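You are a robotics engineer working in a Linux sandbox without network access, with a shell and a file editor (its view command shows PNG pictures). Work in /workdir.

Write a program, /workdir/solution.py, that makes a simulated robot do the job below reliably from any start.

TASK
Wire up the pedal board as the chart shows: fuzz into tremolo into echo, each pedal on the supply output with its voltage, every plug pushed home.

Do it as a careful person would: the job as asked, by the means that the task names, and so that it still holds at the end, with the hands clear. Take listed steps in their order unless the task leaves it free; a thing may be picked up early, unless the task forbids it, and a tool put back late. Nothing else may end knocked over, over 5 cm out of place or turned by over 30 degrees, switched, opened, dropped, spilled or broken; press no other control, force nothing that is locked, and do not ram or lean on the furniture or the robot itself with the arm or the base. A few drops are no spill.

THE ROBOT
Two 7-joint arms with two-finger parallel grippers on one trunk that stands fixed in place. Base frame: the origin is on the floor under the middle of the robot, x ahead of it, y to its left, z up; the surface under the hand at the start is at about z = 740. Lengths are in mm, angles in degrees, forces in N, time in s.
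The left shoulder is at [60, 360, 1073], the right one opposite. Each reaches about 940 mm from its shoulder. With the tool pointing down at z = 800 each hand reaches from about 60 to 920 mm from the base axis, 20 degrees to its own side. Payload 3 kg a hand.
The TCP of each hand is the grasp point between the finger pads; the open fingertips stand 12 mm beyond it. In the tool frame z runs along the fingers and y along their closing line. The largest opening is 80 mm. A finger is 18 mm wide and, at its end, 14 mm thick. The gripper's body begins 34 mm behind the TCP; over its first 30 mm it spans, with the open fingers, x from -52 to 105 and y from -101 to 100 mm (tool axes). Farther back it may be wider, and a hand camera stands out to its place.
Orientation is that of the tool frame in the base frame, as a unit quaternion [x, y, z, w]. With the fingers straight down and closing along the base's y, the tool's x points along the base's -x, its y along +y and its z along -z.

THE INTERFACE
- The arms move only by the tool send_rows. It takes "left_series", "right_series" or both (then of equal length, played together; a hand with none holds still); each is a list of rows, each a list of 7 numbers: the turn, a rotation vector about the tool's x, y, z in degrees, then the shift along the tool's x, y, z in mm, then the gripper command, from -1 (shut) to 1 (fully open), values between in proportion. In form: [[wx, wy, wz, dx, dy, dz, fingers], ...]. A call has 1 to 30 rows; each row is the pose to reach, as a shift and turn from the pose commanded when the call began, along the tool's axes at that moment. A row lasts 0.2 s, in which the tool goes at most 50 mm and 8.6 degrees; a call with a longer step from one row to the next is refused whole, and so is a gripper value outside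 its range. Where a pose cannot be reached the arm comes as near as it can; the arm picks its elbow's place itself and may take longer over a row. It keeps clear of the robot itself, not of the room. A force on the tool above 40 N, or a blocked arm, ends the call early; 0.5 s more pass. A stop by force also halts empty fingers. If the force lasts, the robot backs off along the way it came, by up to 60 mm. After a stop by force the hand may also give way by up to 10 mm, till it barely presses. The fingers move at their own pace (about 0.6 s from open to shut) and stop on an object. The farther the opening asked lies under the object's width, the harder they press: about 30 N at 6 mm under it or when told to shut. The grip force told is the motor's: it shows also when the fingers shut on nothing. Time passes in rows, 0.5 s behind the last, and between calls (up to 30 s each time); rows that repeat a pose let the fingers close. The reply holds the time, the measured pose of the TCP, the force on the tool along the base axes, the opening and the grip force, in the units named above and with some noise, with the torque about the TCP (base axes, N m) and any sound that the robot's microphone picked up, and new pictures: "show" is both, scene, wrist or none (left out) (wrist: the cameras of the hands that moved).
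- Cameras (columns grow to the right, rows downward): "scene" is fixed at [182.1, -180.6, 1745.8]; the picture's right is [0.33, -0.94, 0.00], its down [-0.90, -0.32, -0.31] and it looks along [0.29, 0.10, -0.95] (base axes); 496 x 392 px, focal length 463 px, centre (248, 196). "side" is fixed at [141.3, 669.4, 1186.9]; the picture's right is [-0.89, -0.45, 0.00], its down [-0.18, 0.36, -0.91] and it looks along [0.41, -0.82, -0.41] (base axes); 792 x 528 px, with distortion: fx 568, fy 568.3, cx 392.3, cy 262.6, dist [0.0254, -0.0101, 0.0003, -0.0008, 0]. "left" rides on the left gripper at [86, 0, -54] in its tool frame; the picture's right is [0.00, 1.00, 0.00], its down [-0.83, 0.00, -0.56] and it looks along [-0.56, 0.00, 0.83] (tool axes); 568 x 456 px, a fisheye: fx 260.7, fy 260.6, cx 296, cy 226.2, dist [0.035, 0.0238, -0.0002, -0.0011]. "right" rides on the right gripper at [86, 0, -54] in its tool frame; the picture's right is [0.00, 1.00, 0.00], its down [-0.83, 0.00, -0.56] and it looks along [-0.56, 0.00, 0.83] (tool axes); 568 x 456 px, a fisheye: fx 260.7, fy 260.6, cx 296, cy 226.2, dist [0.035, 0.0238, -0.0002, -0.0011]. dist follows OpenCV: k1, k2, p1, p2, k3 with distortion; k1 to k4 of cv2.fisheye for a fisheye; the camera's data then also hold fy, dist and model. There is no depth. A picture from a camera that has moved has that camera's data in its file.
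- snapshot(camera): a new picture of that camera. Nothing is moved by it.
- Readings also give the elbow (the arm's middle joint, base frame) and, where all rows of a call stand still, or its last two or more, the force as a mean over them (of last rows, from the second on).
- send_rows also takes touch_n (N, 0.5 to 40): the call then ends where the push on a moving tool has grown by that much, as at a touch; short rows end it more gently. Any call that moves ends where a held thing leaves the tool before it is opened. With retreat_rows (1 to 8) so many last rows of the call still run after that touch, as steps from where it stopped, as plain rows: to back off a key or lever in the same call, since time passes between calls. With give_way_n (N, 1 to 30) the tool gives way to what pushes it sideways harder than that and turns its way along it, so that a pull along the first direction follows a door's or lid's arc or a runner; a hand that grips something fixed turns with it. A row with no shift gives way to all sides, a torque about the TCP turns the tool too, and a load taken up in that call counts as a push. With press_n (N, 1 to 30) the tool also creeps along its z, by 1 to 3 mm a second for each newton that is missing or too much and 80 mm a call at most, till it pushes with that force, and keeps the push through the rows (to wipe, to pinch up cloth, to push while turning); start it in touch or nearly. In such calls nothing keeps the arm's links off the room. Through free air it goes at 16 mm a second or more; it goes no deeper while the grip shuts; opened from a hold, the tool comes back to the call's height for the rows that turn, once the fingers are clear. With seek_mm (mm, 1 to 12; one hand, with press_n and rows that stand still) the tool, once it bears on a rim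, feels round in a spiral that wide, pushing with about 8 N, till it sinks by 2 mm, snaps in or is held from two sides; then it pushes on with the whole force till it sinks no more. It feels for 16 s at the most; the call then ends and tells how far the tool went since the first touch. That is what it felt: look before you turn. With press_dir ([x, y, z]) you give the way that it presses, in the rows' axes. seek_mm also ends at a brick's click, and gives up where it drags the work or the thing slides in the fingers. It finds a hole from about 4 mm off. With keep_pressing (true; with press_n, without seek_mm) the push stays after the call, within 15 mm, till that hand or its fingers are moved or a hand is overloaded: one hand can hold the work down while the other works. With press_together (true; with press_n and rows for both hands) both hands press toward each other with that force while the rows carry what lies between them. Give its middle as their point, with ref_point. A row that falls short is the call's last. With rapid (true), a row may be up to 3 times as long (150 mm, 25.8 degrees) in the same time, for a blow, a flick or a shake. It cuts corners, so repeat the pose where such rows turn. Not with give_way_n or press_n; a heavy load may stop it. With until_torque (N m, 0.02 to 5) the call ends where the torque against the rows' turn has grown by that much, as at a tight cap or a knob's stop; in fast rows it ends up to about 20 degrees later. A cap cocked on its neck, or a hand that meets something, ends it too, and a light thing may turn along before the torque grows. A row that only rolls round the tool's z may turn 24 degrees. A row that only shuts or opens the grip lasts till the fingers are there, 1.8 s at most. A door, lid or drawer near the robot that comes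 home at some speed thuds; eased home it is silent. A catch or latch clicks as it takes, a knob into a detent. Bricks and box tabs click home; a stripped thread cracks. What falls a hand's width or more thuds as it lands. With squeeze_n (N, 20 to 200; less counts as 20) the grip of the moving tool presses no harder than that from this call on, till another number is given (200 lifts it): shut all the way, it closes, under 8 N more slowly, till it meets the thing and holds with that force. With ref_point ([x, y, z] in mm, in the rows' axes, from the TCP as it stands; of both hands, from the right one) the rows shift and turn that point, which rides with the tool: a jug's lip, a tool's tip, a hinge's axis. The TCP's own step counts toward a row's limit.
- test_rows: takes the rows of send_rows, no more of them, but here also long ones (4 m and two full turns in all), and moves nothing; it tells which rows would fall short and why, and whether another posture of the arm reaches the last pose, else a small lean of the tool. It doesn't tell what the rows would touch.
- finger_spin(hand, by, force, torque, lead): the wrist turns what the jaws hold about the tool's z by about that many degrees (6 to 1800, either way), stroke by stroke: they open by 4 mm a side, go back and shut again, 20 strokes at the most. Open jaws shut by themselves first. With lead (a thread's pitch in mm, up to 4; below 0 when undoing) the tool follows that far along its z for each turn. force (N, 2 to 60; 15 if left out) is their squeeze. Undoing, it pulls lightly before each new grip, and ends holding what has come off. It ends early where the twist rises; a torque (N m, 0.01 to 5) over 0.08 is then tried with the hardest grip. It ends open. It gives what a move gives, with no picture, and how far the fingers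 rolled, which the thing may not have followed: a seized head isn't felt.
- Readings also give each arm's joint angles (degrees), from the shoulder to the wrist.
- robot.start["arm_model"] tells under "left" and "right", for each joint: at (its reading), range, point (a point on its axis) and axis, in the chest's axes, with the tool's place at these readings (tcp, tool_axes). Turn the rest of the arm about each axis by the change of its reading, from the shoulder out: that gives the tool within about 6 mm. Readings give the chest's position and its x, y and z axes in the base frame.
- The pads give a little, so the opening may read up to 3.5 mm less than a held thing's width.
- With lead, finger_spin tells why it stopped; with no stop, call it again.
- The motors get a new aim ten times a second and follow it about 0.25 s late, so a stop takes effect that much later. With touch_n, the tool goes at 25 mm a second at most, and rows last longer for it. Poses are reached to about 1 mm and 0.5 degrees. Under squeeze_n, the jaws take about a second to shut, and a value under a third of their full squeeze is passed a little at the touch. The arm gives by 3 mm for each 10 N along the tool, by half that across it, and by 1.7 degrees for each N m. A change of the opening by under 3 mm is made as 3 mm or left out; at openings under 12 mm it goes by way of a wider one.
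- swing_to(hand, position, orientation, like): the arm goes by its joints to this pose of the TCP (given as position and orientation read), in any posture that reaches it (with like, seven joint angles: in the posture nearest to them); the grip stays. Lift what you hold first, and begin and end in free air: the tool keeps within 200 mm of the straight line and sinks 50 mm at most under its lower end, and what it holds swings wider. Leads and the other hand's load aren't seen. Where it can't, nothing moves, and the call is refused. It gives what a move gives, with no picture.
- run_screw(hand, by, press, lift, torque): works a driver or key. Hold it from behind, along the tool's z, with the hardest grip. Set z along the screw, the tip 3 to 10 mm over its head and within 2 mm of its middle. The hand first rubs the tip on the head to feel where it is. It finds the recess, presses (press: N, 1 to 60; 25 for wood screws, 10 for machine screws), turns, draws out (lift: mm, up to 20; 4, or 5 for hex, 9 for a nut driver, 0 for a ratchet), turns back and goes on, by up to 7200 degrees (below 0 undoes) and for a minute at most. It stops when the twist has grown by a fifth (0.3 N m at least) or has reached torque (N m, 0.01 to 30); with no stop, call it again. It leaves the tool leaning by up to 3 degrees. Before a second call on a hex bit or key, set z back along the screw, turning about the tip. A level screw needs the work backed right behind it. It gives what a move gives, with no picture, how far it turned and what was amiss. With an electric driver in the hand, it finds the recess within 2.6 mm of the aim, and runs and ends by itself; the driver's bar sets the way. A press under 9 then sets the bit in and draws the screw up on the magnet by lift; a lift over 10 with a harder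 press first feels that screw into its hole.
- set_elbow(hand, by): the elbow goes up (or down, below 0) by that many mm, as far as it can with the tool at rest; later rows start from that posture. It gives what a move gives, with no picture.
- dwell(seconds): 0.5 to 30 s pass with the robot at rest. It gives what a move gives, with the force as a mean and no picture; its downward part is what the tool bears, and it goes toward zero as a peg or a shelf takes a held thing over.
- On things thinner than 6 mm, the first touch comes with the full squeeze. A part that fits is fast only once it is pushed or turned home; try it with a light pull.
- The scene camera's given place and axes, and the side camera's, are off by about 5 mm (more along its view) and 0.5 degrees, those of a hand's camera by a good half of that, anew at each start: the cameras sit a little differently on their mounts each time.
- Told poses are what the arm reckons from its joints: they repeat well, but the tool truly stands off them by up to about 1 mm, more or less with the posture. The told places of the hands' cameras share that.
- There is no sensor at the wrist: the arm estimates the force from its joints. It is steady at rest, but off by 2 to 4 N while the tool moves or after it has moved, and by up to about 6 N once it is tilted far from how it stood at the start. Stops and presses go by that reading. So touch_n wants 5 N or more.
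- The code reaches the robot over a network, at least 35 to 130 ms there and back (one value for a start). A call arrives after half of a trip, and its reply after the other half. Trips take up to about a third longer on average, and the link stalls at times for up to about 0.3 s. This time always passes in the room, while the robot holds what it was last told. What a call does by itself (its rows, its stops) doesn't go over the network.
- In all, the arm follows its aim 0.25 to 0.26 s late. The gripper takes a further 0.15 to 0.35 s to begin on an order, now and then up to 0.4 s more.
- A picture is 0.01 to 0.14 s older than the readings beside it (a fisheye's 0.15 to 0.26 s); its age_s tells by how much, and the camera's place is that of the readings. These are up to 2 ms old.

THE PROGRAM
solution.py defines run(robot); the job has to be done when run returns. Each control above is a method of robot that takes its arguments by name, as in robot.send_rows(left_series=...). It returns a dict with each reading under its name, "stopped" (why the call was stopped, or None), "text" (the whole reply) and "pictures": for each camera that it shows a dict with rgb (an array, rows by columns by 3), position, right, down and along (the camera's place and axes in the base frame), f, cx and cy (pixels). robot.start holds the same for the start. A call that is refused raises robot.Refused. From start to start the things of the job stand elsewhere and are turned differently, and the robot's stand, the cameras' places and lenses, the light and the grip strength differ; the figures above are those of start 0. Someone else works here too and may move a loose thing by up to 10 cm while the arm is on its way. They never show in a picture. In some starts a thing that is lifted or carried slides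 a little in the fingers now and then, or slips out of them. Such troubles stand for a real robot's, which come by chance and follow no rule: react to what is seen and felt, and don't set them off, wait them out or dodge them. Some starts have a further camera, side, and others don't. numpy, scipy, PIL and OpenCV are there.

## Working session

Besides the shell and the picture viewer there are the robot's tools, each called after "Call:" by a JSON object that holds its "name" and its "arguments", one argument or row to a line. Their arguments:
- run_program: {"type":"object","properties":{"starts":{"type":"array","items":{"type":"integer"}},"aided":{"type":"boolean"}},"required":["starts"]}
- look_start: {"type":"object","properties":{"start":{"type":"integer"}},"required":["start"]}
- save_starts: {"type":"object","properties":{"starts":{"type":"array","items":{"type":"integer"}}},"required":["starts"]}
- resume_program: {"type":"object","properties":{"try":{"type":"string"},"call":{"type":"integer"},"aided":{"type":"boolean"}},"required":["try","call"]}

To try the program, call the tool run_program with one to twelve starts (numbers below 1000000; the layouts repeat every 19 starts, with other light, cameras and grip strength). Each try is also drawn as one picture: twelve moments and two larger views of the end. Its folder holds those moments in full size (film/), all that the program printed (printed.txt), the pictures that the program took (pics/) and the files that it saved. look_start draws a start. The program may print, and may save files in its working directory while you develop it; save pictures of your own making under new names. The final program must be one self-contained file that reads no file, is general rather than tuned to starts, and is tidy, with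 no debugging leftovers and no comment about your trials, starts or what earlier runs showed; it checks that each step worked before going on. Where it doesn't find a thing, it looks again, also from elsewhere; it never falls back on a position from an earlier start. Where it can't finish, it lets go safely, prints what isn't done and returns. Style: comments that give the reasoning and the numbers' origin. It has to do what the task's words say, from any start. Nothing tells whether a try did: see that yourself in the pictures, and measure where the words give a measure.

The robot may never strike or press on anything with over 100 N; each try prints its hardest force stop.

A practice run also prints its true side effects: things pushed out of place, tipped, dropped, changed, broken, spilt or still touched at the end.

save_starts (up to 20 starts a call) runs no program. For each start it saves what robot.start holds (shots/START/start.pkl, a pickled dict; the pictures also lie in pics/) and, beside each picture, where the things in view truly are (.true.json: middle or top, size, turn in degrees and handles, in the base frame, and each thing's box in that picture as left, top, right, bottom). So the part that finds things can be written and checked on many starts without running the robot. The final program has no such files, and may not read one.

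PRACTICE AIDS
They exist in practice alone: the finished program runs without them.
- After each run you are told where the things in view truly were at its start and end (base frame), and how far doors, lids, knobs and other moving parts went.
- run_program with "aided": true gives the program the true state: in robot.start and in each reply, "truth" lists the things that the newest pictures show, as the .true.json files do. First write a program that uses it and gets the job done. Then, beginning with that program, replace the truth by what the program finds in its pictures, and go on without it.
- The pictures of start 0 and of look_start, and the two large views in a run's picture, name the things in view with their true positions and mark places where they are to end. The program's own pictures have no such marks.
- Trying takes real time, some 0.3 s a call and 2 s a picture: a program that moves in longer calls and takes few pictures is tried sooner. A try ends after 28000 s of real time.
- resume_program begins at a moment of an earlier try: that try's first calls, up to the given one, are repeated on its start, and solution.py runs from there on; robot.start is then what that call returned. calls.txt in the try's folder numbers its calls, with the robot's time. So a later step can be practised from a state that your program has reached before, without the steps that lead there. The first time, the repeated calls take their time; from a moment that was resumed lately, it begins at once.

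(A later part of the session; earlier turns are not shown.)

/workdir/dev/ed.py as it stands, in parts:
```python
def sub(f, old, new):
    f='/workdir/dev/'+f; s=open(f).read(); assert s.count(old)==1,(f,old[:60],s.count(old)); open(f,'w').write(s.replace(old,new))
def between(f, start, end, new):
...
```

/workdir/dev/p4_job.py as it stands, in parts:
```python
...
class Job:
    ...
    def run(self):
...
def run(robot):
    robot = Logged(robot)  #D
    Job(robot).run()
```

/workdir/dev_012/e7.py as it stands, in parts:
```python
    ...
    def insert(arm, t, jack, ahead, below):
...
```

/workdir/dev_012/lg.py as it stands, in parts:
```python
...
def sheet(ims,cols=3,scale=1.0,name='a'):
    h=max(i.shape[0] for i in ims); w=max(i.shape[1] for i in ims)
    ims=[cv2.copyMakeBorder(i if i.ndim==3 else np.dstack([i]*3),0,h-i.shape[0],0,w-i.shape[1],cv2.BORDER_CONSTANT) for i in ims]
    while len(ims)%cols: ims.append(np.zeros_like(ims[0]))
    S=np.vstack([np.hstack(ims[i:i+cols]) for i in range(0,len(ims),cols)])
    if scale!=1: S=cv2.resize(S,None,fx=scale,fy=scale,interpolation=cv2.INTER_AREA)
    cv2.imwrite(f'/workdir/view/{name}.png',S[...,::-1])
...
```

Call:
{"name": "run_program", "arguments": {
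  "starts": [14,15,17,31,18,26,27,30,16,22,23,24],
  "aided": true
}}

```text
start 14: the program ran to its end; ended at 1451 s after 456 calls; force stops 0; side effects: none; picture: runs/018_start14/film.png
truly, at the start (base frame, mm): red patch lead middle [570.0, 122.0, 745.0]; red patch plug middle [546.0, 258.0, 746.0], turned -176.0 degrees; red patch plug middle [585.0, 259.0, 746.0], turned -180.0 degrees; red patch lead middle [381.0, 45.0, 744.0]; red patch plug middle [403.0, 182.0, 746.0], turned 162.0 degrees; red patch plug middle [441.0, 169.0, 747.0], turned 159.0 degrees; black power lead middle [650.0, -318.0, 743.0]; black power plug middle [541.0, -402.0, 748.0], turned -89.0 degrees; black power plug middle [524.0, -370.0, 746.0], turned -44.0 degrees; black power lead middle [503.0, -372.0, 743.0]; black power plug middle [375.0, -352.0, 745.0], turned -107.0 degrees; black power plug middle [387.0, -314.0, 745.0], turned -108.0 degrees; black power lead middle [615.0, 42.0, 744.0]; black power plug middle [515.0, 139.0, 745.0], turned -137.0 degrees; black power plug middle [569.0, 175.0, 745.0], turned -160.0 degrees; pedal board middle [714.0, 57.0, 780.0], turned -88.0 degrees
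truly, at the end (base frame, mm): red patch lead middle [524.0, 36.0, 783.0]; red patch plug middle [631.0, 155.0, 780.0], turned 88.0 degrees; red patch plug middle [620.0, -126.0, 780.0], turned 87.0 degrees; red patch lead middle [489.0, -46.0, 761.0]; red patch plug middle [625.0, -16.0, 780.0], turned 87.0 degrees; red patch plug middle [623.0, -64.0, 780.0], turned 87.0 degrees; black power lead middle [650.0, -318.0, 743.0]; black power plug middle [541.0, -402.0, 748.0], turned -89.0 degrees; black power plug middle [524.0, -370.0, 746.0], turned -44.0 degrees; black power lead middle [503.0, -372.0, 743.0]; black power plug middle [375.0, -352.0, 745.0], turned -107.0 degrees; black power plug middle [387.0, -314.0, 745.0], turned -108.0 degrees; black power lead middle [542.0, 62.0, 771.0]; black power plug middle [616.0, 15.0, 780.0], turned -93.0 degrees; black power plug middle [539.0, 145.0, 748.0], turned -108.0 degrees
no loose plug is in sight and within reach; looking again
no loose plug is in sight and within reach; looking again
no loose plug is in sight and within reach; looking again
no loose plug is in sight and within reach; looking again
no loose plug is in sight and within reach; looking again
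no loose plug is in sight and within reach; looking again
no loose plug is in sight and within reach; looking again
no loose plug is in sight and within reach; looking again
no loose plug is in sight and within reach; looking again
no loose plug is in sight and within reach; looking again
no loose plug is in sight and within reach; looking again
no loose plug is in sight and within reach; looking again
no loose plug is in sight and within reach; looking again
no loose plug is in sight and within reach; looking again
no loose plug is in sight and within reach; looking again
no loose plug is in sight and within reach; looking again
no loose plug is in sight and within reach; looking again
no loose plug is in sight and within reach; looking again
no loose plug is in sight and within reach; looking again
Not done: fuzz 9 V to supply 9 V; tremolo 18 V to supply 18 V; echo 12 V to supply 12 V

start 15: the program ran to its end; ended at 2579 s after 809 calls; force stops 0; side effects: none; picture: runs/018_start15/film.png
truly, at the start (base frame, mm): red patch lead middle [510.0, 5.0, 745.0]; red patch plug middle [481.0, 138.0, 746.0], turned -177.0 degrees; red patch plug middle [505.0, 142.0, 746.0], turned -174.0 degrees; red patch lead middle [525.0, 109.0, 744.0]; red patch plug middle [475.0, 238.0, 746.0], turned -168.0 degrees; red patch plug middle [514.0, 247.0, 746.0], turned -168.0 degrees; black power lead middle [629.0, -377.0, 742.0]; black power plug middle [496.0, -414.0, 745.0], turned -85.0 degrees; black power plug middle [492.0, -374.0, 745.0], turned -85.0 degrees; black power lead middle [586.0, -291.0, 742.0]; black power plug middle [464.0, -333.0, 745.0], turned -82.0 degrees; black power plug middle [458.0, -293.0, 745.0], turned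 -82.0 degrees; black power lead middle [599.0, 32.0, 742.0]; black power plug middle [564.0, 167.0, 745.0], turned -178.0 degrees; black power plug middle [604.0, 168.0, 745.0], turned -178.0 degrees; pedal board middle [716.0, 4.0, 780.0], turned -93.0 degrees
truly, at the end (base frame, mm): red patch lead middle [468.0, -102.0, 756.0]; red patch plug middle [639.0, -184.0, 780.0], turned 87.0 degrees; red patch plug middle [361.0, -63.0, 636.0], turned -166.0 degrees; red patch lead middle [516.0, -98.0, 768.0]; red patch plug middle [645.0, -74.0, 780.0], turned -92.0 degrees; red patch plug middle [643.0, -122.0, 780.0], turned 87.0 degrees; black power lead middle [536.0, 123.0, 765.0]; black power plug middle [646.0, 177.0, 780.0], turned 86.0 degrees; black power plug middle [640.0, 67.0, 780.0], turned 81.0 degrees; black power lead middle [587.0, 78.0, 760.0]; black power plug middle [648.0, 209.0, 780.0], turned 85.0 degrees; black power plug middle [636.0, -43.0, 780.0], turned 87.0 degrees; black power lead middle [567.0, 11.0, 764.0]; black power plug middle [645.0, 145.0, 780.0], turned -89.0 degrees; black power plug middle [631.0, -152.0, 780.0], turned 93.0 degrees
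the fingers came down on something; looking again
the patch plug is no longer where it lay; looking again
the patch plug is no longer where it lay; looking again
the patch plug is no longer where it lay; looking again
the patch plug is no longer where it lay; looking again
the patch plug is no longer where it lay; looking again
the patch plug is no longer where it lay; looking again
the patch plug is no longer where it lay; looking again
no loose plug is in sight and within reach; looking again
the patch plug is no longer where it lay; looking again
the patch plug is no longer where it lay; looking again
no loose plug is in sight and within reach; looking again
the patch plug is no longer where it lay; looking again
no loose plug is in sight and within reach; looking again
the patch plug is no longer where it lay; looking again
no loose plug is in sight and within reach; looking again
the patch plug is no longer where it lay; looking again
no loose plug is in sight and within reach; looking again
the patch plug is no longer where it lay; looking again
the patch plug is no longer where it lay; looking again
the patch plug is no longer where it lay; looking again
the patch plug is no longer where it lay; looking again
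no loose plug is in sight and within reach; looking again
the patch plug is no longer where it lay; looking again
no loose plug is in sight and within reach; looking again
Not done: tremolo OUT to echo IN

start 17: the program ran to its end; ended at 1447 s after 475 calls; force stops 0; side effects: none; picture: runs/018_start17/film.png
truly, at the start (base frame, mm): red patch lead middle [516.0, -119.0, 744.0]; red patch plug middle [478.0, 7.0, 746.0], turned -175.0 degrees; red patch plug middle [491.0, 18.0, 747.0], turned -169.0 degrees; red patch lead middle [423.0, 20.0, 744.0]; red patch plug middle [439.0, 158.0, 746.0], turned 168.0 degrees; red patch plug middle [478.0, 149.0, 746.0], turned 168.0 degrees; black power lead middle [512.0, -458.0, 742.0]; black power plug middle [373.0, -466.0, 745.0], turned -99.0 degrees; black power plug middle [379.0, -427.0, 745.0], turned -99.0 degrees; black power lead middle [611.0, -358.0, 742.0]; black power plug middle [486.0, -390.0, 745.0], turned -87.0 degrees; black power plug middle [484.0, -350.0, 745.0], turned -87.0 degrees; black power lead middle [625.0, -83.0, 742.0]; black power plug middle [539.0, 24.0, 745.0], turned -149.0 degrees; black power plug middle [573.0, 45.0, 745.0], turned -149.0 degrees; pedal board middle [698.0, -59.0, 780.0], turned -94.0 degrees
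truly, at the end (base frame, mm): red patch lead middle [578.0, -111.0, 772.0]; red patch plug middle [616.0, 38.0, 777.0], turned -95.0 degrees; red patch plug middle [617.0, -245.0, 780.0], turned 86.0 degrees; red patch lead middle [488.0, -147.0, 760.0]; red patch plug middle [625.0, -135.0, 780.0], turned 85.0 degrees; red patch plug middle [621.0, -183.0, 780.0], turned 84.0 degrees; black power lead middle [512.0, -458.0, 742.0]; black power plug middle [373.0, -466.0, 745.0], turned -99.0 degrees; black power plug middle [379.0, -427.0, 745.0], turned -99.0 degrees; black power lead middle [598.0, -313.0, 748.0]; black power plug middle [479.0, -396.0, 745.0], turned -82.0 degrees; black power plug middle [609.0, -213.0, 781.0], turned 92.0 degrees; black power lead middle [507.0, 5.0, 755.0]; black power plug middle [634.0, 148.0, 780.0], turned 84.0 degrees; black power plug middle [616.0, -103.0, 780.0], turned -93.0 degrees
the patch plug is no longer where it lay; looking again
the patch plug is no longer where it lay; looking again
the patch plug is no longer where it lay; looking again
the patch plug is no longer where it lay; looking again
the patch plug is no longer where it lay; looking again
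the patch plug is no longer where it lay; looking again
the patch plug is no longer where it lay; looking again
the patch plug is no longer where it lay; looking again
the patch plug is no longer where it lay; looking again
the patch plug is no longer where it lay; looking again
the patch plug is no longer where it lay; looking again
the patch plug is no longer where it lay; looking again
the patch plug is no longer where it lay; looking again
the patch plug is no longer where it lay; looking again
the patch plug is no longer where it lay; looking again
the patch plug is no longer where it lay; looking again
the patch plug is no longer where it lay; looking again
the patch plug is no longer where it lay; looking again
Not done: tremolo OUT to echo IN; tremolo 18 V to supply 18 V; echo 12 V to supply 12 V

start 31: the program ran to its end; ended at 1187 s after 428 calls; force stops 0; side effects: none; picture: runs/018_start31/film.png
truly, at the start (base frame, mm): red patch lead middle [384.0, -222.0, 745.0]; red patch plug middle [362.0, -86.0, 746.0], turned -180.0 degrees; red patch plug middle [409.0, -83.0, 746.0], turned 174.0 degrees; red patch lead middle [318.0, -31.0, 744.0]; red patch plug middle [324.0, 108.0, 746.0], turned 168.0 degrees; red patch plug middle [364.0, 99.0, 747.0], turned 165.0 degrees; black power lead middle [433.0, -540.0, 742.0]; black power plug middle [300.0, -580.0, 745.0], turned -83.0 degrees; black power plug middle [295.0, -540.0, 745.0], turned -83.0 degrees; black power lead middle [412.0, -442.0, 742.0]; black power plug middle [298.0, -502.0, 745.0], turned -73.0 degrees; black power plug middle [286.0, -464.0, 745.0], turned -73.0 degrees; black power lead middle [418.0, -120.0, 743.0]; black power plug middle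 [424.0, 19.0, 745.0], turned 168.0 degrees; black power plug middle [463.0, 10.0, 745.0], turned 167.0 degrees; pedal board middle [577.0, -78.0, 780.0], turned -85.0 degrees
truly, at the end (base frame, mm): red patch lead middle [412.0, -143.0, 768.0]; red patch plug middle [528.0, -274.0, 780.0], turned 95.0 degrees; red patch plug middle [501.0, 7.0, 780.0], turned 96.0 degrees; red patch lead middle [385.0, -185.0, 765.0]; red patch plug middle [517.0, -164.0, 780.0], turned 95.0 degrees; red patch plug middle [522.0, -212.0, 780.0], turned 95.0 degrees; black power lead middle [373.0, 5.0, 757.0]; black power plug middle [484.0, 85.0, 780.0], turned -90.0 degrees; black power plug middle [494.0, -25.0, 780.0], turned 95.0 degrees; black power lead middle [410.0, -99.0, 770.0]; black power plug middle [514.0, -244.0, 780.0], turned 95.0 degrees; black power plug middle [487.0, 53.0, 780.0], turned 95.0 degrees; black power lead middle [423.0, -31.0, 760.0]; black power plug middle [504.0, -134.0, 780.0], turned 94.0 degrees; black power plug middle [481.0, 116.0, 780.0], turned 97.0 degrees
the left hand did not arrive: out of reach; looking again
All five leads are plugged in and home.

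start 18: the program ran to its end; ended at 767 s after 294 calls; force stops 1, the hardest at 40 N; side effects: none; picture: runs/018_start18/film.png
truly, at the start (base frame, mm): red patch lead middle [372.0, 24.0, 746.0]; red patch plug middle [351.0, 160.0, 746.0], turned -179.0 degrees; red patch plug middle [391.0, 161.0, 746.0], turned 180.0 degrees; red patch lead middle [273.0, -16.0, 744.0]; red patch plug middle [261.0, 122.0, 746.0], turned 175.0 degrees; red patch plug middle [303.0, 119.0, 747.0], turned 171.0 degrees; black power lead middle [422.0, -449.0, 742.0]; black power plug middle [284.0, -433.0, 745.0], turned -107.0 degrees; black power plug middle [296.0, -395.0, 745.0], turned -107.0 degrees; black power lead middle [416.0, -368.0, 742.0]; black power plug middle [288.0, -353.0, 745.0], turned -108.0 degrees; black power plug middle [300.0, -315.0, 745.0], turned -108.0 degrees; black power lead middle [374.0, -70.0, 742.0]; black power plug middle [371.0, 69.0, 745.0], turned 171.0 degrees; black power plug middle [410.0, 62.0, 745.0], turned 171.0 degrees; pedal board middle [568.0, 81.0, 780.0], turned -92.0 degrees
truly, at the end (base frame, mm): red patch lead middle [363.0, -18.0, 764.0]; red patch plug middle [499.0, 3.0, 780.0], turned 86.0 degrees; red patch plug middle [497.0, -45.0, 780.0], turned 87.0 degrees; red patch lead middle [386.0, 39.0, 764.0]; red patch plug middle [506.0, 175.0, 780.0], turned 86.0 degrees; red patch plug middle [494.0, -107.0, 780.0], turned 86.0 degrees; black power lead middle [376.0, 180.0, 764.0]; black power plug middle [499.0, 254.0, 780.0], turned 85.0 degrees; black power plug middle [494.0, 144.0, 780.0], turned 89.0 degrees; black power lead middle [442.0, 61.0, 777.0]; black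 power plug middle [497.0, 222.0, 781.0], turned 98.0 degrees; black power plug middle [485.0, -75.0, 780.0], turned 85.0 degrees; black power lead middle [388.0, 120.0, 761.0]; black power plug middle [500.0, 285.0, 780.0], turned 86.0 degrees; black power plug middle [490.0, 34.0, 780.0], turned 87.0 degrees
the left hand did not arrive: stopped in row 4 (left hand): the force on the tool passed its limit at 40 N (the readings are from after the stop); the commanded pose is now the measured one; looking again
All five leads are plugged in and home.

start 26: the program ran to its end; ended at 1013 s after 385 calls; force stops 0; side effects: none; picture: runs/018_start26/film.png
truly, at the start (base frame, mm): red patch lead middle [561.0, 32.0, 743.0]; red patch plug middle [486.0, 148.0, 746.0], turned -156.0 degrees; red patch plug middle [523.0, 164.0, 746.0], turned -156.0 degrees; red patch lead middle [442.0, -123.0, 744.0]; red patch plug middle [371.0, -4.0, 746.0], turned -158.0 degrees; red patch plug middle [408.0, 11.0, 746.0], turned -158.0 degrees; black power lead middle [551.0, -511.0, 742.0]; black power plug middle [415.0, -540.0, 745.0], turned -88.0 degrees; black power plug middle [414.0, -500.0, 745.0], turned -88.0 degrees; black power lead middle [557.0, -429.0, 742.0]; black power plug middle [428.0, -435.0, 745.0], turned -99.0 degrees; black power plug middle [434.0, -395.0, 745.0], turned -99.0 degrees; black power lead middle [505.0, -204.0, 744.0]; black power plug middle [521.0, -67.0, 745.0], turned 163.0 degrees; black power plug middle [559.0, -79.0, 745.0], turned 163.0 degrees; pedal board middle [678.0, -56.0, 780.0], turned -90.0 degrees
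truly, at the end (base frame, mm): red patch lead middle [566.0, -134.0, 760.0]; red patch plug middle [612.0, -136.0, 780.0], turned -105.0 degrees; red patch plug middle [612.0, -184.0, 780.0], turned 89.0 degrees; red patch lead middle [498.0, -105.0, 760.0]; red patch plug middle [613.0, 36.0, 780.0], turned 88.0 degrees; red patch plug middle [612.0, -246.0, 780.0], turned 89.0 degrees; black power lead middle [501.0, 13.0, 765.0]; black power plug middle [604.0, 115.0, 780.0], turned 86.0 degrees; black power plug middle [603.0, 5.0, 780.0], turned 95.0 degrees; black power lead middle [503.0, -66.0, 760.0]; black power plug middle [603.0, 83.0, 780.0], turned 89.0 degrees; black power plug middle [602.0, -215.0, 780.0], turned 89.0 degrees; black power lead middle [536.0, 43.0, 762.0]; black power plug middle [601.0, -105.0, 780.0], turned -89.0 degrees; black power plug middle [604.0, 147.0, 780.0], turned 92.0 degrees
All five leads are plugged in and home.

start 27: the program ran to its end; ended at 1522 s after 498 calls; force stops 0; side effects: none; picture: runs/018_start27/film.png
truly, at the start (base frame, mm): red patch lead middle [423.0, -94.0, 746.0]; red patch plug middle [400.0, 43.0, 746.0], turned -180.0 degrees; red patch plug middle [440.0, 43.0, 746.0], turned 178.0 degrees; red patch lead middle [346.0, -83.0, 744.0]; red patch plug middle [318.0, 53.0, 746.0], turned -178.0 degrees; red patch plug middle [359.0, 55.0, 747.0], turned 179.0 degrees; black power lead middle [606.0, -478.0, 742.0]; black power plug middle [475.0, -525.0, 745.0], turned -82.0 degrees; black power plug middle [469.0, -486.0, 745.0], turned -82.0 degrees; black power lead middle [491.0, -403.0, 742.0]; black power plug middle [372.0, -452.0, 745.0],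 turned -79.0 degrees; black power plug middle [364.0, -413.0, 745.0], turned -79.0 degrees; black power lead middle [488.0, -192.0, 742.0]; black power plug middle [452.0, -57.0, 745.0], turned -177.0 degrees; black power plug middle [492.0, -55.0, 745.0], turned -177.0 degrees; pedal board middle [612.0, -79.0, 780.0], turned -89.0 degrees
truly, at the end (base frame, mm): red patch lead middle [415.0, -209.0, 773.0]; red patch plug middle [546.0, -161.0, 780.0], turned -89.0 degrees; red patch plug middle [547.0, -209.0, 780.0], turned 91.0 degrees; red patch lead middle [430.0, -132.0, 763.0]; red patch plug middle [543.0, 11.0, 780.0], turned 91.0 degrees; red patch plug middle [548.0, -271.0, 780.0], turned 91.0 degrees; black power lead middle [606.0, -478.0, 742.0]; black power plug middle [475.0, -525.0, 745.0], turned -82.0 degrees; black power plug middle [469.0, -486.0, 745.0], turned -82.0 degrees; black power lead middle [491.0, -403.0, 742.0]; black power plug middle [372.0, -452.0, 745.0], turned -79.0 degrees; black power plug middle [364.0, -413.0, 745.0], turned -79.0 degrees; black power lead middle [454.0, -88.0, 766.0]; black power plug middle [396.0, -73.0, 745.0], turned -180.0 degrees; black power plug middle [535.0, -130.0, 779.0], turned -113.0 degrees
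the fingers came down on something; looking again
the fingers came down on something; looking again
the fingers missed the power plug; looking again
the power plug is no longer where it lay; looking again
the fingers missed the power plug; looking again
no loose plug is in sight and within reach; looking again
no loose plug is in sight and within reach; looking again
no loose plug is in sight and within reach; looking again
no loose plug is in sight and within reach; looking again
no loose plug is in sight and within reach; looking again
no loose plug is in sight and within reach; looking again
no loose plug is in sight and within reach; looking again
no loose plug is in sight and within reach; looking again
no loose plug is in sight and within reach; looking again
no loose plug is in sight and within reach; looking again
no loose plug is in sight and within reach; looking again
no loose plug is in sight and within reach; looking again
Not done: fuzz 9 V to supply 9 V; tremolo 18 V to supply 18 V; echo 12 V to supply 12 V

start 30: the program ran to its end; ended at 715 s after 277 calls; force stops 0; side effects: none; picture: runs/018_start30/film.png
truly, at the start (base frame, mm): red patch lead middle [359.0, -213.0, 744.0]; red patch plug middle [354.0, -75.0, 746.0], turned 172.0 degrees; red patch plug middle [395.0, -80.0, 747.0], turned 169.0 degrees; red patch lead middle [289.0, -81.0, 733.0]; red patch plug middle [313.0, 50.0, 746.0], turned -14.0 degrees; red patch plug middle [351.0, 41.0, 746.0], turned -14.0 degrees; black power lead middle [557.0, -468.0, 742.0]; black power plug middle [444.0, -547.0, 745.0], turned -63.0 degrees; black power plug middle [426.0, -511.0, 745.0], turned -63.0 degrees; black power lead middle [576.0, -427.0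, 743.0]; black power plug middle [447.0, -439.0, 745.0], turned -95.0 degrees; black power plug middle [451.0, -399.0, 745.0], turned -95.0 degrees; black power lead middle [533.0, -120.0, 742.0]; black power plug middle [467.0, 1.0, 745.0], turned -160.0 degrees; black power plug middle [505.0, 15.0, 745.0], turned -160.0 degrees; pedal board middle [636.0, -70.0, 780.0], turned -88.0 degrees
truly, at the end (base frame, mm): red patch lead middle [438.0, -188.0, 763.0]; red patch plug middle [572.0, -153.0, 780.0], turned 91.0 degrees; red patch plug middle [573.0, -201.0, 780.0], turned 91.0 degrees; red patch lead middle [456.0, -125.0, 766.0]; red patch plug middle [566.0, 19.0, 780.0], turned 91.0 degrees; red patch plug middle [575.0, -263.0, 780.0], turned -87.0 degrees; black power lead middle [432.0, 29.0, 767.0]; black power plug middle [553.0, 98.0, 781.0], turned 85.0 degrees; black power plug middle [557.0, -12.0, 780.0], turned 94.0 degrees; black power lead middle [482.0, -81.0, 779.0]; black power plug middle [555.0, 66.0, 780.0], turned 92.0 degrees; black power plug middle [564.0, -232.0, 780.0], turned 91.0 degrees; black power lead middle [438.0, -11.0, 754.0]; black power plug middle [552.0, 130.0, 780.0], turned 93.0 degrees; black power plug middle [560.0, -122.0, 780.0], turned 91.0 degrees
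All five leads are plugged in and home.

start 16: the program ran to its end; ended at 1461 s after 494 calls; force stops 1, the hardest at 40 N; side effects: none; picture: runs/018_start16/film.png
truly, at the start (base frame, mm): red patch lead middle [473.0, 147.0, 745.0]; red patch plug middle [447.0, 283.0, 746.0], turned -179.0 degrees; red patch plug middle [488.0, 283.0, 746.0], turned -180.0 degrees; red patch lead middle [419.0, 107.0, 746.0]; red patch plug middle [362.0, 233.0, 746.0], turned -165.0 degrees; red patch plug middle [402.0, 244.0, 746.0], turned -166.0 degrees; black power lead middle [560.0, -268.0, 742.0]; black power plug middle [469.0, -374.0, 745.0], turned -53.0 degrees; black power plug middle [445.0, -342.0, 745.0], turned -53.0 degrees; black power lead middle [447.0, -207.0, 742.0]; black power plug middle [341.0, -281.0, 745.0], turned -67.0 degrees; black power plug middle [325.0, -244.0, 745.0], turned -67.0 degrees; black power lead middle [494.0, 21.0, 743.0]; black power plug middle [472.0, 158.0, 745.0], turned 178.0 degrees; black power plug middle [512.0, 156.0, 745.0], turned 178.0 degrees; pedal board middle [635.0, 87.0, 780.0], turned -95.0 degrees
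truly, at the end (base frame, mm): red patch lead middle [479.0, 52.0, 782.0]; red patch plug middle [561.0, -34.0, 780.0], turned 83.0 degrees; red patch plug middle [566.0, 14.0, 780.0], turned -96.0 degrees; red patch lead middle [481.0, 75.0, 759.0]; red patch plug middle [584.0, 185.0, 780.0], turned -97.0 degrees; red patch plug middle [554.0, -95.0, 780.0], turned -97.0 degrees; black power lead middle [456.0, 191.0, 764.0]; black power plug middle [583.0, 264.0, 780.0], turned 85.0 degrees; black power plug middle [571.0, 155.0, 780.0], turned 86.0 degrees; black power lead middle [488.0, 88.0, 772.0]; black power plug middle [579.0, 233.0, 780.0], turned 86.0 degrees; black power plug middle [547.0, -63.0, 780.0], turned 84.0 degrees; black power lead middle [500.0, 136.0, 774.0]; black power plug middle [559.0, 46.0, 780.0], turned -98.0 degrees; black power plug middle [586.0, 295.0, 780.0], turned -92.0 degrees
the power plug is no longer where it lay; looking again
All five leads are plugged in and home.

start 22: the program ran to its end; ended at 1160 s after 414 calls; force stops 0; side effects: none; picture: runs/018_start22/film.png
truly, at the start (base frame, mm): red patch lead middle [474.0, -44.0, 744.0]; red patch plug middle [450.0, 93.0, 746.0], turned -180.0 degrees; red patch plug middle [492.0, 93.0, 747.0], turned 175.0 degrees; red patch lead middle [369.0, -125.0, 744.0]; red patch plug middle [369.0, 14.0, 746.0], turned 170.0 degrees; red patch plug middle [411.0, 7.0, 747.0], turned 166.0 degrees; black power lead middle [688.0, -446.0, 742.0]; black power plug middle [549.0, -457.0, 745.0], turned -98.0 degrees; black power plug middle [555.0, -419.0, 745.0], turned 83.0 degrees; black power lead middle [530.0, -380.0, 742.0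]; black power plug middle [401.0, -396.0, 745.0], turned -96.0 degrees; black power plug middle [405.0, -357.0, 745.0], turned -96.0 degrees; black power lead middle [592.0, -13.0, 742.0]; black power plug middle [527.0, 109.0, 745.0], turned -160.0 degrees; black power plug middle [565.0, 123.0, 745.0], turned -160.0 degrees; pedal board middle [695.0, 23.0, 780.0], turned -95.0 degrees
truly, at the end (base frame, mm): red patch lead middle [511.0, -39.0, 779.0]; red patch plug middle [623.0, -53.0, 780.0], turned 84.0 degrees; red patch plug middle [619.0, -100.0, 780.0], turned 85.0 degrees; red patch lead middle [534.0, -4.0, 783.0]; red patch plug middle [634.0, 119.0, 780.0], turned 85.0 degrees; red patch plug middle [615.0, -162.0, 780.0], turned 85.0 degrees; black power lead middle [504.0, 147.0, 762.0]; black power plug middle [631.0, 198.0, 781.0], turned 87.0 degrees; black power plug middle [623.0, 89.0, 780.0], turned 85.0 degrees; black power lead middle [531.0, 21.0, 779.0]; black power plug middle [629.0, 166.0, 780.0], turned 86.0 degrees; black power plug middle [606.0, -130.0, 780.0], turned 88.0 degrees; black power lead middle [561.0, 118.0, 754.0]; black power plug middle [634.0, 230.0, 780.0], turned 84.0 degrees; black power plug middle [614.0, -21.0, 780.0], turned 84.0 degrees
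All five leads are plugged in and home.

start 23: the program ran to its end; ended at 2083 s after 687 calls; force stops 0; side effects: none; picture: runs/018_start23/film.png
truly, at the start (base frame, mm): red patch lead middle [405.0, -2.0, 745.0]; red patch plug middle [417.0, 137.0, 746.0], turned 166.0 degrees; red patch plug middle [458.0, 126.0, 747.0], turned 161.0 degrees; red patch lead middle [385.0, -146.0, 744.0]; red patch plug middle [322.0, -24.0, 746.0], turned -163.0 degrees; red patch plug middle [356.0, -11.0, 747.0], turned -161.0 degrees; black power lead middle [480.0, -555.0, 742.0]; black power plug middle [345.0, -524.0, 745.0], turned -115.0 degrees; black power plug middle [362.0, -488.0, 745.0], turned -115.0 degrees; black power lead middle [494.0, -401.0, 742.0]; black power plug middle [368.0, -432.0, 745.0], turned -88.0 degrees; black power plug middle [367.0, -392.0, 745.0], turned -88.0 degrees; black power lead middle [535.0, -128.0, 747.0]; black power plug middle [471.0, -5.0, 745.0], turned -163.0 degrees; black power plug middle [510.0, 7.0, 745.0], turned -163.0 degrees; pedal board middle [632.0, -35.0, 780.0], turned -84.0 degrees
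truly, at the end (base frame, mm): red patch lead middle [445.0, -168.0, 758.0]; red patch plug middle [574.0, -123.0, 780.0], turned 96.0 degrees; red patch plug middle [579.0, -170.0, 780.0], turned 96.0 degrees; red patch lead middle [458.0, -106.0, 761.0]; red patch plug middle [556.0, 48.0, 780.0], turned 96.0 degrees; red patch plug middle [586.0, -232.0, 780.0], turned 96.0 degrees; black power lead middle [471.0, 79.0, 762.0]; black power plug middle [537.0, 126.0, 780.0], turned 95.0 degrees; black power plug middle [538.0, 7.0, 745.0], turned 157.0 degrees; black power lead middle [456.0, -56.0, 763.0]; black power plug middle [541.0, 94.0, 780.0], turned 104.0 degrees; black power plug middle [572.0, -202.0, 780.0], turned 90.0 degrees; black power lead middle [432.0, 41.0, 756.0]; black power plug middle [560.0, -93.0, 779.0], turned 93.0 degrees; black power plug middle [534.0, 158.0, 780.0], turned 96.0 degrees
the fingers came down on something; looking again
the patch plug is no longer where it lay; looking again
the fingers missed the power plug; looking again
no loose plug is in sight and within reach; looking again
no loose plug is in sight and within reach; looking again
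no loose plug is in sight and within reach; looking again
no loose plug is in sight and within reach; looking again
no loose plug is in sight and within reach; looking again
no loose plug is in sight and within reach; looking again
no loose plug is in sight and within reach; looking again
no loose plug is in sight and within reach; looking again
no loose plug is in sight and within reach; looking again
no loose plug is in sight and within reach; looking again
no loose plug is in sight and within reach; looking again
no loose plug is in sight and within reach; looking again
no loose plug is in sight and within reach; looking again
Not done: echo 12 V to supply 12 V

start 24: the program ran to its end; ended at 835 s after 317 calls; force stops 0; side effects: none; picture: runs/018_start24/film.png
truly, at the start (base frame, mm): red patch lead middle [470.0, -44.0, 745.0]; red patch plug middle [450.0, 93.0, 746.0], turned 180.0 degrees; red patch plug middle [491.0, 93.0, 747.0], turned 177.0 degrees; red patch lead middle [441.0, 55.0, 744.0]; red patch plug middle [404.0, 189.0, 746.0], turned -174.0 degrees; red patch plug middle [446.0, 193.0, 746.0], turned -174.0 degrees; black power lead middle [636.0, -412.0, 743.0]; black power plug middle [513.0, -475.0, 745.0], turned -73.0 degrees; black power plug middle [501.0, -437.0, 745.0], turned -73.0 degrees; black power lead middle [631.0, -342.0, 742.0]; black power plug middle [515.0, -399.0, 745.0], turned -75.0 degrees; black power plug middle [505.0, -360.0, 745.0], turned -75.0 degrees; black power lead middle [614.0, 64.0, 742.0]; black power plug middle [534.0, 176.0, 745.0], turned -153.0 degrees; black power plug middle [570.0, 194.0, 745.0], turned -153.0 degrees; pedal board middle [670.0, -38.0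, 780.0], turned -89.0 degrees
truly, at the end (base frame, mm): red patch lead middle [496.0, -92.0, 765.0]; red patch plug middle [601.0, 52.0, 780.0], turned 91.0 degrees; red patch plug middle [606.0, -230.0, 780.0], turned 90.0 degrees; red patch lead middle [487.0, -124.0, 762.0]; red patch plug middle [603.0, -120.0, 780.0], turned 90.0 degrees; red patch plug middle [605.0, -168.0, 780.0], turned 90.0 degrees; black power lead middle [480.0, 24.0, 773.0]; black power plug middle [588.0, 130.0, 780.0], turned -91.0 degrees; black power plug middle [591.0, 20.0, 781.0], turned 98.0 degrees; black power lead middle [513.0, -45.0, 765.0]; black power plug middle [588.0, 98.0, 780.0], turned 91.0 degrees; black power plug middle [595.0, -199.0, 780.0], turned 90.0 degrees; black power lead middle [516.0, 20.0, 758.0]; black power plug middle [589.0, 163.0, 780.0], turned -86.0 degrees; black power plug middle [593.0, -89.0, 780.0], turned 94.0 degrees
All five leads are plugged in and home.
```

```bash
cd /workdir; cat > dev/w.sh <<'EOF'
# compact log: RUN from to
grep -E "SURVEY|MOVE|TROUBLE|lay at|CAME|again|BOARD|no arr|not seen|40 N" /workdir/runs/$1/out.txt | sed -e 's/ board \[[^]]*\] [-0-9.]*//; s/along -15.0 slant 0 lean 0.0//; s/ extra \[\]//; s/ open [0-9]*//; s/SURVEY [0-9]* pic/S/; s/  MOVE [0-9]*/ M/' | sed -n "${2:-1},${3:-40}p" | cut -c1-${4:-130}
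EOF
sh dev/w.sh 018_start14 1 20 100; echo; sh dev/w.sh 018_start17 1 24 100
```

```text
S 24 a (-57,204,88) (-97,205,89) | o (-299,-399,161) (-286,-361,162) | a (-241,135,70) (-203,120,69)
 M left plug in patch (-204,118,69) -> tremolo IN cost 0.0  
      call 47 send_rows t 142.0  | stopped in row 3 (left hand): it sank and bears again, or is held
S 30 a (-57,205,88) (-97,206,88) | o (-302,-398,162) (-288,-360,161) | a (-247,121,93) | o (-136,-46
 M right plug in patch (-248,120,92) -> fuzz OUT cost 0.0  
      call 72 send_rows t 208.5  | stopped in row 3 (right hand): it sank and bears again, or is hel
S 36 a (-58,204,88) (-98,206,89) | o (-301,-399,162) (-288,-361,161) | o (-136,-465,-155) (-152,-432
 M left lay aside patch (-58,200,88) -> tremolo OUT cost 5.3 along -15.0 slant -135 lean 10.0 
    lay at (-167,192,120)
S 41 a (-168,197,122) (-97,207,86) | o (-301,-398,162) (-289,-360,161) | o (-136,-465,-155) (-152,-4
    no arrival right [-2.4  0.9  3.8] 0 [ 25.9  57.5  41.2  77.3 -39.9  59.8 -50.1] [ 54.7  48.8   0
 M right plug in patch (-169,195,122) -> tremolo OUT cost 0.2  
      call 122 send_rows t 343.7  | stopped in row 3 (right hand): it sank and bears again, or is he
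S 51 a (-130,138,88) | o (-300,-398,161) (-288,-360,161) | o (-136,-465,-155) (-152,-432,-153) | o (
 M left lay aside power (-80,129,108) -> fuzz 9 V cost 4.5 along -15.0 slant -135 lean 0.0 
    lay at (-192,147,150)
S 60 a (-130,136,88) | o (-301,-398,162) (-288,-361,162) | o (-137,-465,-155) (-153,-432,-154) | o (
 M left plug in patch (-130,137,89) -> echo IN cost 1.9  
      call 179 send_rows t 506.4  | stopped in row 3 (left hand): it sank and bears again, or is hel
S 66 o (-302,-398,161) (-289,-360,161) | o (-137,-465,-155) (-153,-432,-153) | o (-94,62,-124) (-143

S 24 a (-210,195,82) (-170,189,82) | o (-240,-394,176) (-243,-434,176) | a (-149,63,106) (-160,50,98
 M left plug in patch (-170,188,82) -> tremolo IN cost 0.5  
      call 43 send_rows t 125.7  | stopped in row 3 (left hand): it sank and bears again, or is held
S 30 a (-215,148,89) | o (-243,-393,175) (-246,-433,176) | a (-149,63,106) (-160,51,98) | o (-109,77
 M right plug in patch (-216,149,89) -> fuzz OUT cost 0.2  
      call 66 send_rows t 188.9  | stopped in row 3 (right hand): it sank and bears again, or is hel
S 36 o (-241,-394,176) (-244,-433,175) | a (-149,63,106) (-160,50,98) | o (-109,77,124) (-76,99,125)
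 M right lay aside power (-75,99,125) -> fuzz 9 V cost 4.0 along -15.0 slant -150 lean 0.0 
    lay at (-152,127,150)
S 41 o (-241,-394,175) (-244,-434,176) | a (-148,63,106) (-160,50,98) | o (-110,81,109) (-156,129,14
 M right plug in power (-154,127,149) -> fuzz 9 V cost 0.0  
      call 108 send_rows t 301.1  | stopped in row 3 (right hand): it sank and bears again, or is he
S 47 o (-241,-394,176) (-244,-434,175) | a (-148,63,106) (-160,51,98) | o (-110,79,108) | o (-141,-3
 M right plug in power (-109,76,108) -> supply 9 V cost 0.3  
      call 130 send_rows t 360.1 snap | stopped in row 3 (right hand): it sank and bears again, or i
S 53 o (-241,-394,175) (-244,-434,176) | a (-154,80,109) (-168,89,99) | o (-141,-313,-173) (-136,-35
 M right drag patch (-169,85,100) -> tremolo OUT cost 8.6 along -78.0 slant 0 lean 0.0 [-94.6 -92.4 
  CAME OUT fuzz 9 V
S 58 o (-241,-394,175) (-245,-434,177) | a (-152,81,105) (-205,42,105) | o (-55,-46,-27) | o (-141,-
 M right plug in power (-60,-43,-27) -> fuzz 9 V cost 0.0  
      call 164 send_rows t 456.2 snap | stopped in row 3 (right hand): it sank and bears again, or i
S 64 o (-241,-394,175) (-245,-433,176) | a (-152,81,105) (-204,42,104) | o (-141,-312,-173) (-136,-3
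 M right plug in patch (-151,76,104) -> tremolo OUT cost 1.0  
      call 185 send_rows t 507.4  | stopped in row 3 (right hand): it sank and bears again, or is he
```

```bash
cd /workdir && sed -i 's/|40 N"/|limit at"/' dev/w.sh; sh dev/w.sh 018_start14 15 26 150; echo; sh dev/w.sh 018_start17 20 34 150;  grep -E "seek|push|stroke|INSP" runs/018_start17/out.txt | sed -n 1,22p | cut -c1-90
```

```text
 M left lay aside power (-80,129,108) -> fuzz 9 V cost 4.5 along -15.0 slant -135 lean 0.0 
    lay at (-192,147,150)
S 60 a (-130,136,88) | o (-301,-398,162) (-288,-361,162) | o (-137,-465,-155) (-153,-432,-154) | o (-197,151,148) (-144,93,116)0.67
 M left plug in patch (-130,137,89) -> echo IN cost 1.9  
      call 179 send_rows t 506.4  | stopped in row 3 (left hand): it sank and bears again, or is held from two sides; the commanded pose is now the me
S 66 o (-302,-398,161) (-289,-360,161) | o (-137,-465,-155) (-153,-432,-153) | o (-94,62,-124) (-143,98,95)
 M right plug in power (-143,96,95) -> fuzz 9 V cost 0.0  
      call 202 send_rows t 577.4 snap | stopped in row 3 (right hand): it sank and bears again, or is held from two sides; the commanded pose is now t
S 72 o (-302,-398,162) (-289,-361,161) | o (-136,-465,-155) (-152,-432,-153) | o (-95,62,-134)
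 M right lay aside power (-94,63,-129) -> supply 9 V cost 4.5 along 4.75 slant 0 lean 0.0 
    lay at (-152,72,-150)
  BOARD LOST

 M right plug in power (-60,-43,-27) -> fuzz 9 V cost 0.0  
      call 164 send_rows t 456.2 snap | stopped in row 3 (right hand): it sank and bears again, or is held from two sides; the commanded pose is now t
S 64 o (-241,-394,175) (-245,-433,176) | a (-152,81,105) (-204,42,104) | o (-141,-312,-173) (-136,-352,-172)
 M right plug in patch (-151,76,104) -> tremolo OUT cost 1.0  
      call 185 send_rows t 507.4  | stopped in row 3 (right hand): it sank and bears again, or is held from two sides; the commanded pose is now the m
S 70 o (-241,-393,176) (-244,-433,176) | a (-210,29,135) | o (-142,-312,-173) (-136,-352,-172)
 M right plug in patch (-209,29,128) -> echo IN cost 1.0  
      call 209 send_rows t 581.5  | stopped in row 3 (right hand): it sank and bears again, or is held from two sides; the commanded pose is now the m
  CAME OUT echo IN
S 77 o (-241,-394,175) (-245,-434,176) | a (-8,73,-3) | o (-141,-312,-173) (-136,-352,-172)
  TROUBLE the patch plug is no longer where it lay
S 86 o (-241,-394,176) (-244,-434,177) | a (-7,75,0) | o (-141,-313,-172) (-136,-352,-172)
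  TROUBLE the patch plug is no longer where it lay
S 95 o (-243,-392,176) (-246,-433,176) | a (-7,74,-2) | o (-143,-311,-172) (-138,-351,-172)
  TROUBLE the patch plug is no longer where it lay
    seek depth 18.8 off [-11.2  -0.2  -0.3] 0
      push 13.0 -8.5 F [-13.5   5.8   2.6] 0
      push 14.5 1.2 F [-10.4   4.2   3.1] 1
    seek depth 20.2 off [-9.8 -0.1  0.1] 0
      push 13.0 -7.2 F [-13.3  -5.    0.8] 0
      push 14.5 2.7 F [-9.7 -3.4  0.2] 1
    seek depth 5.7 off [-3.8 -1.3  2.2] 0
      push 13.0 1.0 F [-14.9  -3.5   4. ] 1
    seek depth 10.5 off [ 1.  -0.8 -0.5] 1
    seek depth 6.7 off [-2.8 -0.6 -1.9] 1
    seek depth 19.9 off [-10.1  -0.2  -0.1] 0
      push 13.0 -4.4 F [-9.3 -1.2  1.6] 0
      push 14.5 1.5 F [-15.2  -3.6   3.8] 1
    seek depth 11.9 off [-18.1  -0.6  -8.1] 0
      push 13.0 -17.0 F [-12.7  -5.8   2.8] 0
      push 14.5 -16.4 F [-17.   -8.1   4.9] 0
      push 16.0 -15.7 F [-17.9  -7.    5. ] 0
    seek depth 11.5 off [ 2.  -1.   0.1] 1
```

```bash
cd /workdir && sed -i 's/|again|/|^    again|/' dev/w.sh; grep -A12 "lay at (-152,72" runs/018_start14/out.txt | grep -v option | cut -c1-170; echo; sh dev/w.sh 018_start27 1 36 60 | cut -c1-110
```

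```text
    lay at (-152,72,-150)
  board: few rings 0 of 7
  board: few rings 0 of 7
  board: few rings 0 of 7
  BOARD LOST
      swung [-37.6 -21.9  -1.2 145.3  -0.8  56.8 -38.3]
  identify power 4 of 5 cost 112 traces 0
SURVEY 710 pic 86 board [633.2  69.2] -2.4 o (-253,-428,165) (-242,-389,163) | o (-83,-482,-149) (-102,-451,-149) | o (-139,52,-145)? extra []
  TROUBLE no loose plug is in sight and within reach
  identify power 4 of 5 cost 107 traces 0
SURVEY 749 pic 94 board [633.1  69.3] -2.4 o (-253,-428,166) (-243,-389,165) | o (-84,-482,-150) (-102,-450,-149) | o (-139,52,-145)? extra ['(-77,92,45)']
  TROUBLE no loose plug is in sight and within reach
  identify power 4 of 5 cost 109 traces 0

S 24 a (-105,123,87) (-146,127,89) | o (-99,-410,-173) (-94,
 M right plug in patch (-106,123,88) -> tremolo IN cost 0.2 
S 30 a (-166,124,96) | o (-99,-410,-173) (-94,-449,-173) | a
 M right lay aside patch (-167,119,96) -> fuzz OUT cost 5.6 
    lay at (-140,134,90)
S 35 a (-139,137,97) | o (-99,-409,-173) (-95,-449,-173) | a
 M right plug in patch (-139,137,95) -> fuzz OUT cost 0.2  
S 41 o (-99,-410,-173) (-95,-450,-172) | a (-228,136,92) (-1
 M right plug in patch (-186,137,89) -> tremolo OUT cost 0.2
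S 47 o (-100,-410,-173) (-95,-449,-172) | a (-226,68,88) | o
 M right sweep power (-56,34,91) -> supply 9 V cost 8.3 alon
S 52 o (-99,-409,-173) (-95,-449,-172) | a (-224,68,88) | o 
 M right plug in patch (-224,68,88) -> echo IN cost 0.2  
S 62 o (-99,-410,-172) (-94,-449,-173) | o (-119,18,104)0.53
 M right lay aside power (-119,17,105) -> fuzz 9 V cost 5.2 
  TROUBLE the fingers came down on something
S 71 o (-99,-409,-173) (-95,-449,-173) | o (-120,22,104)0.58
 M right lay aside power (-122,25,105) -> fuzz 9 V cost 7.3 
  TROUBLE the fingers came down on something
S 80 o (-99,-410,-173) (-95,-449,-173) | o (-121,26,105)0.61
 M right lay aside power (-120,23,105) -> fuzz 9 V cost 7.9 
  TROUBLE the fingers missed the power plug
S 89 o (-99,-410,-173) (-95,-449,-172) | o (-118,23,106)0.61
  TROUBLE the power plug is no longer where it lay
S 98 o (-99,-409,-173) (-95,-449,-173) | o (-118,23,106)0.60
 M right lay aside power (-118,21,107) -> fuzz 9 V cost 8.4 
    lay at (-172,67,150)
S 107 o (-100,-409,-173) (-95,-449,-172) | o (-165,30,155)0.
 M right lay aside power (-162,29,151) -> fuzz 9 V cost 4.8 
    lay at (-192,67,150)
S 116 o (-99,-410,-173) (-94,-449,-173) | o (-195,69,161) (-
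 M right plug in power (-195,69,159) -> fuzz 9 V cost 0.0  
  CAME OUT fuzz 9 V
S 127 o (-99,-409,-173) (-95,-449,-172) | o (-134,37,89)0.68
 M right lay aside power (-23,-46,17) -> fuzz 9 V cost 6.8 a
  TROUBLE the fingers missed the power plug
```

```bash
cd /workdir && cat > dev/sc.py <<'EOF'
import sys,glob,cv2,numpy as np
sys.path.insert(0,'/workdir/dev'); from lg import sheet
ims=[]
for spec in sys.argv[1].split(','):
    if ':' in spec: run,spec=spec.split(':')
    fs=sorted(glob.glob(f'/workdir/runs/{run}/scene*.jpg'))
    f=fs[int(spec[1:])] if spec[0]=='n' else f'/workdir/runs/{run}/scene{int(spec):03d}.jpg'
    im=cv2.imread(f)[...,::-1]
    m=((im[...,0].astype(int)-im[...,1])>120)&(im[...,0]>200); ys,xs=np.nonzero(m); cx=int(np.median(xs)) if len(xs) else im.shape[1]//2
    W=int(sys.argv[4]) if len(sys.argv)>4 else 800
    x0=max(0,min(cx-W//2,im.shape[1]-W)); im=np.ascontiguousarray(im[-380:,x0:x0+W]); cv2.putText(im,f'{run[4:]} {f[-7:-4]}',(5,22),0,0.8,(255,255,0),2); ims.append(im)
sheet(ims,int(sys.argv[2]) if len(sys.argv)>2 else 2,float(sys.argv[3]) if len(sys.argv)>3 else 0.55)
EOF
python3 dev/sc.py 018_start14:24,41,51,60,66,72,018_start27:24,47,52,62,116,127,018_start15:n0,n1,n2,n3,n4,n5,018_start23:n0,n2,n4,n6,n9,n-1 6 0.46 700
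```

```text
(no output)
```

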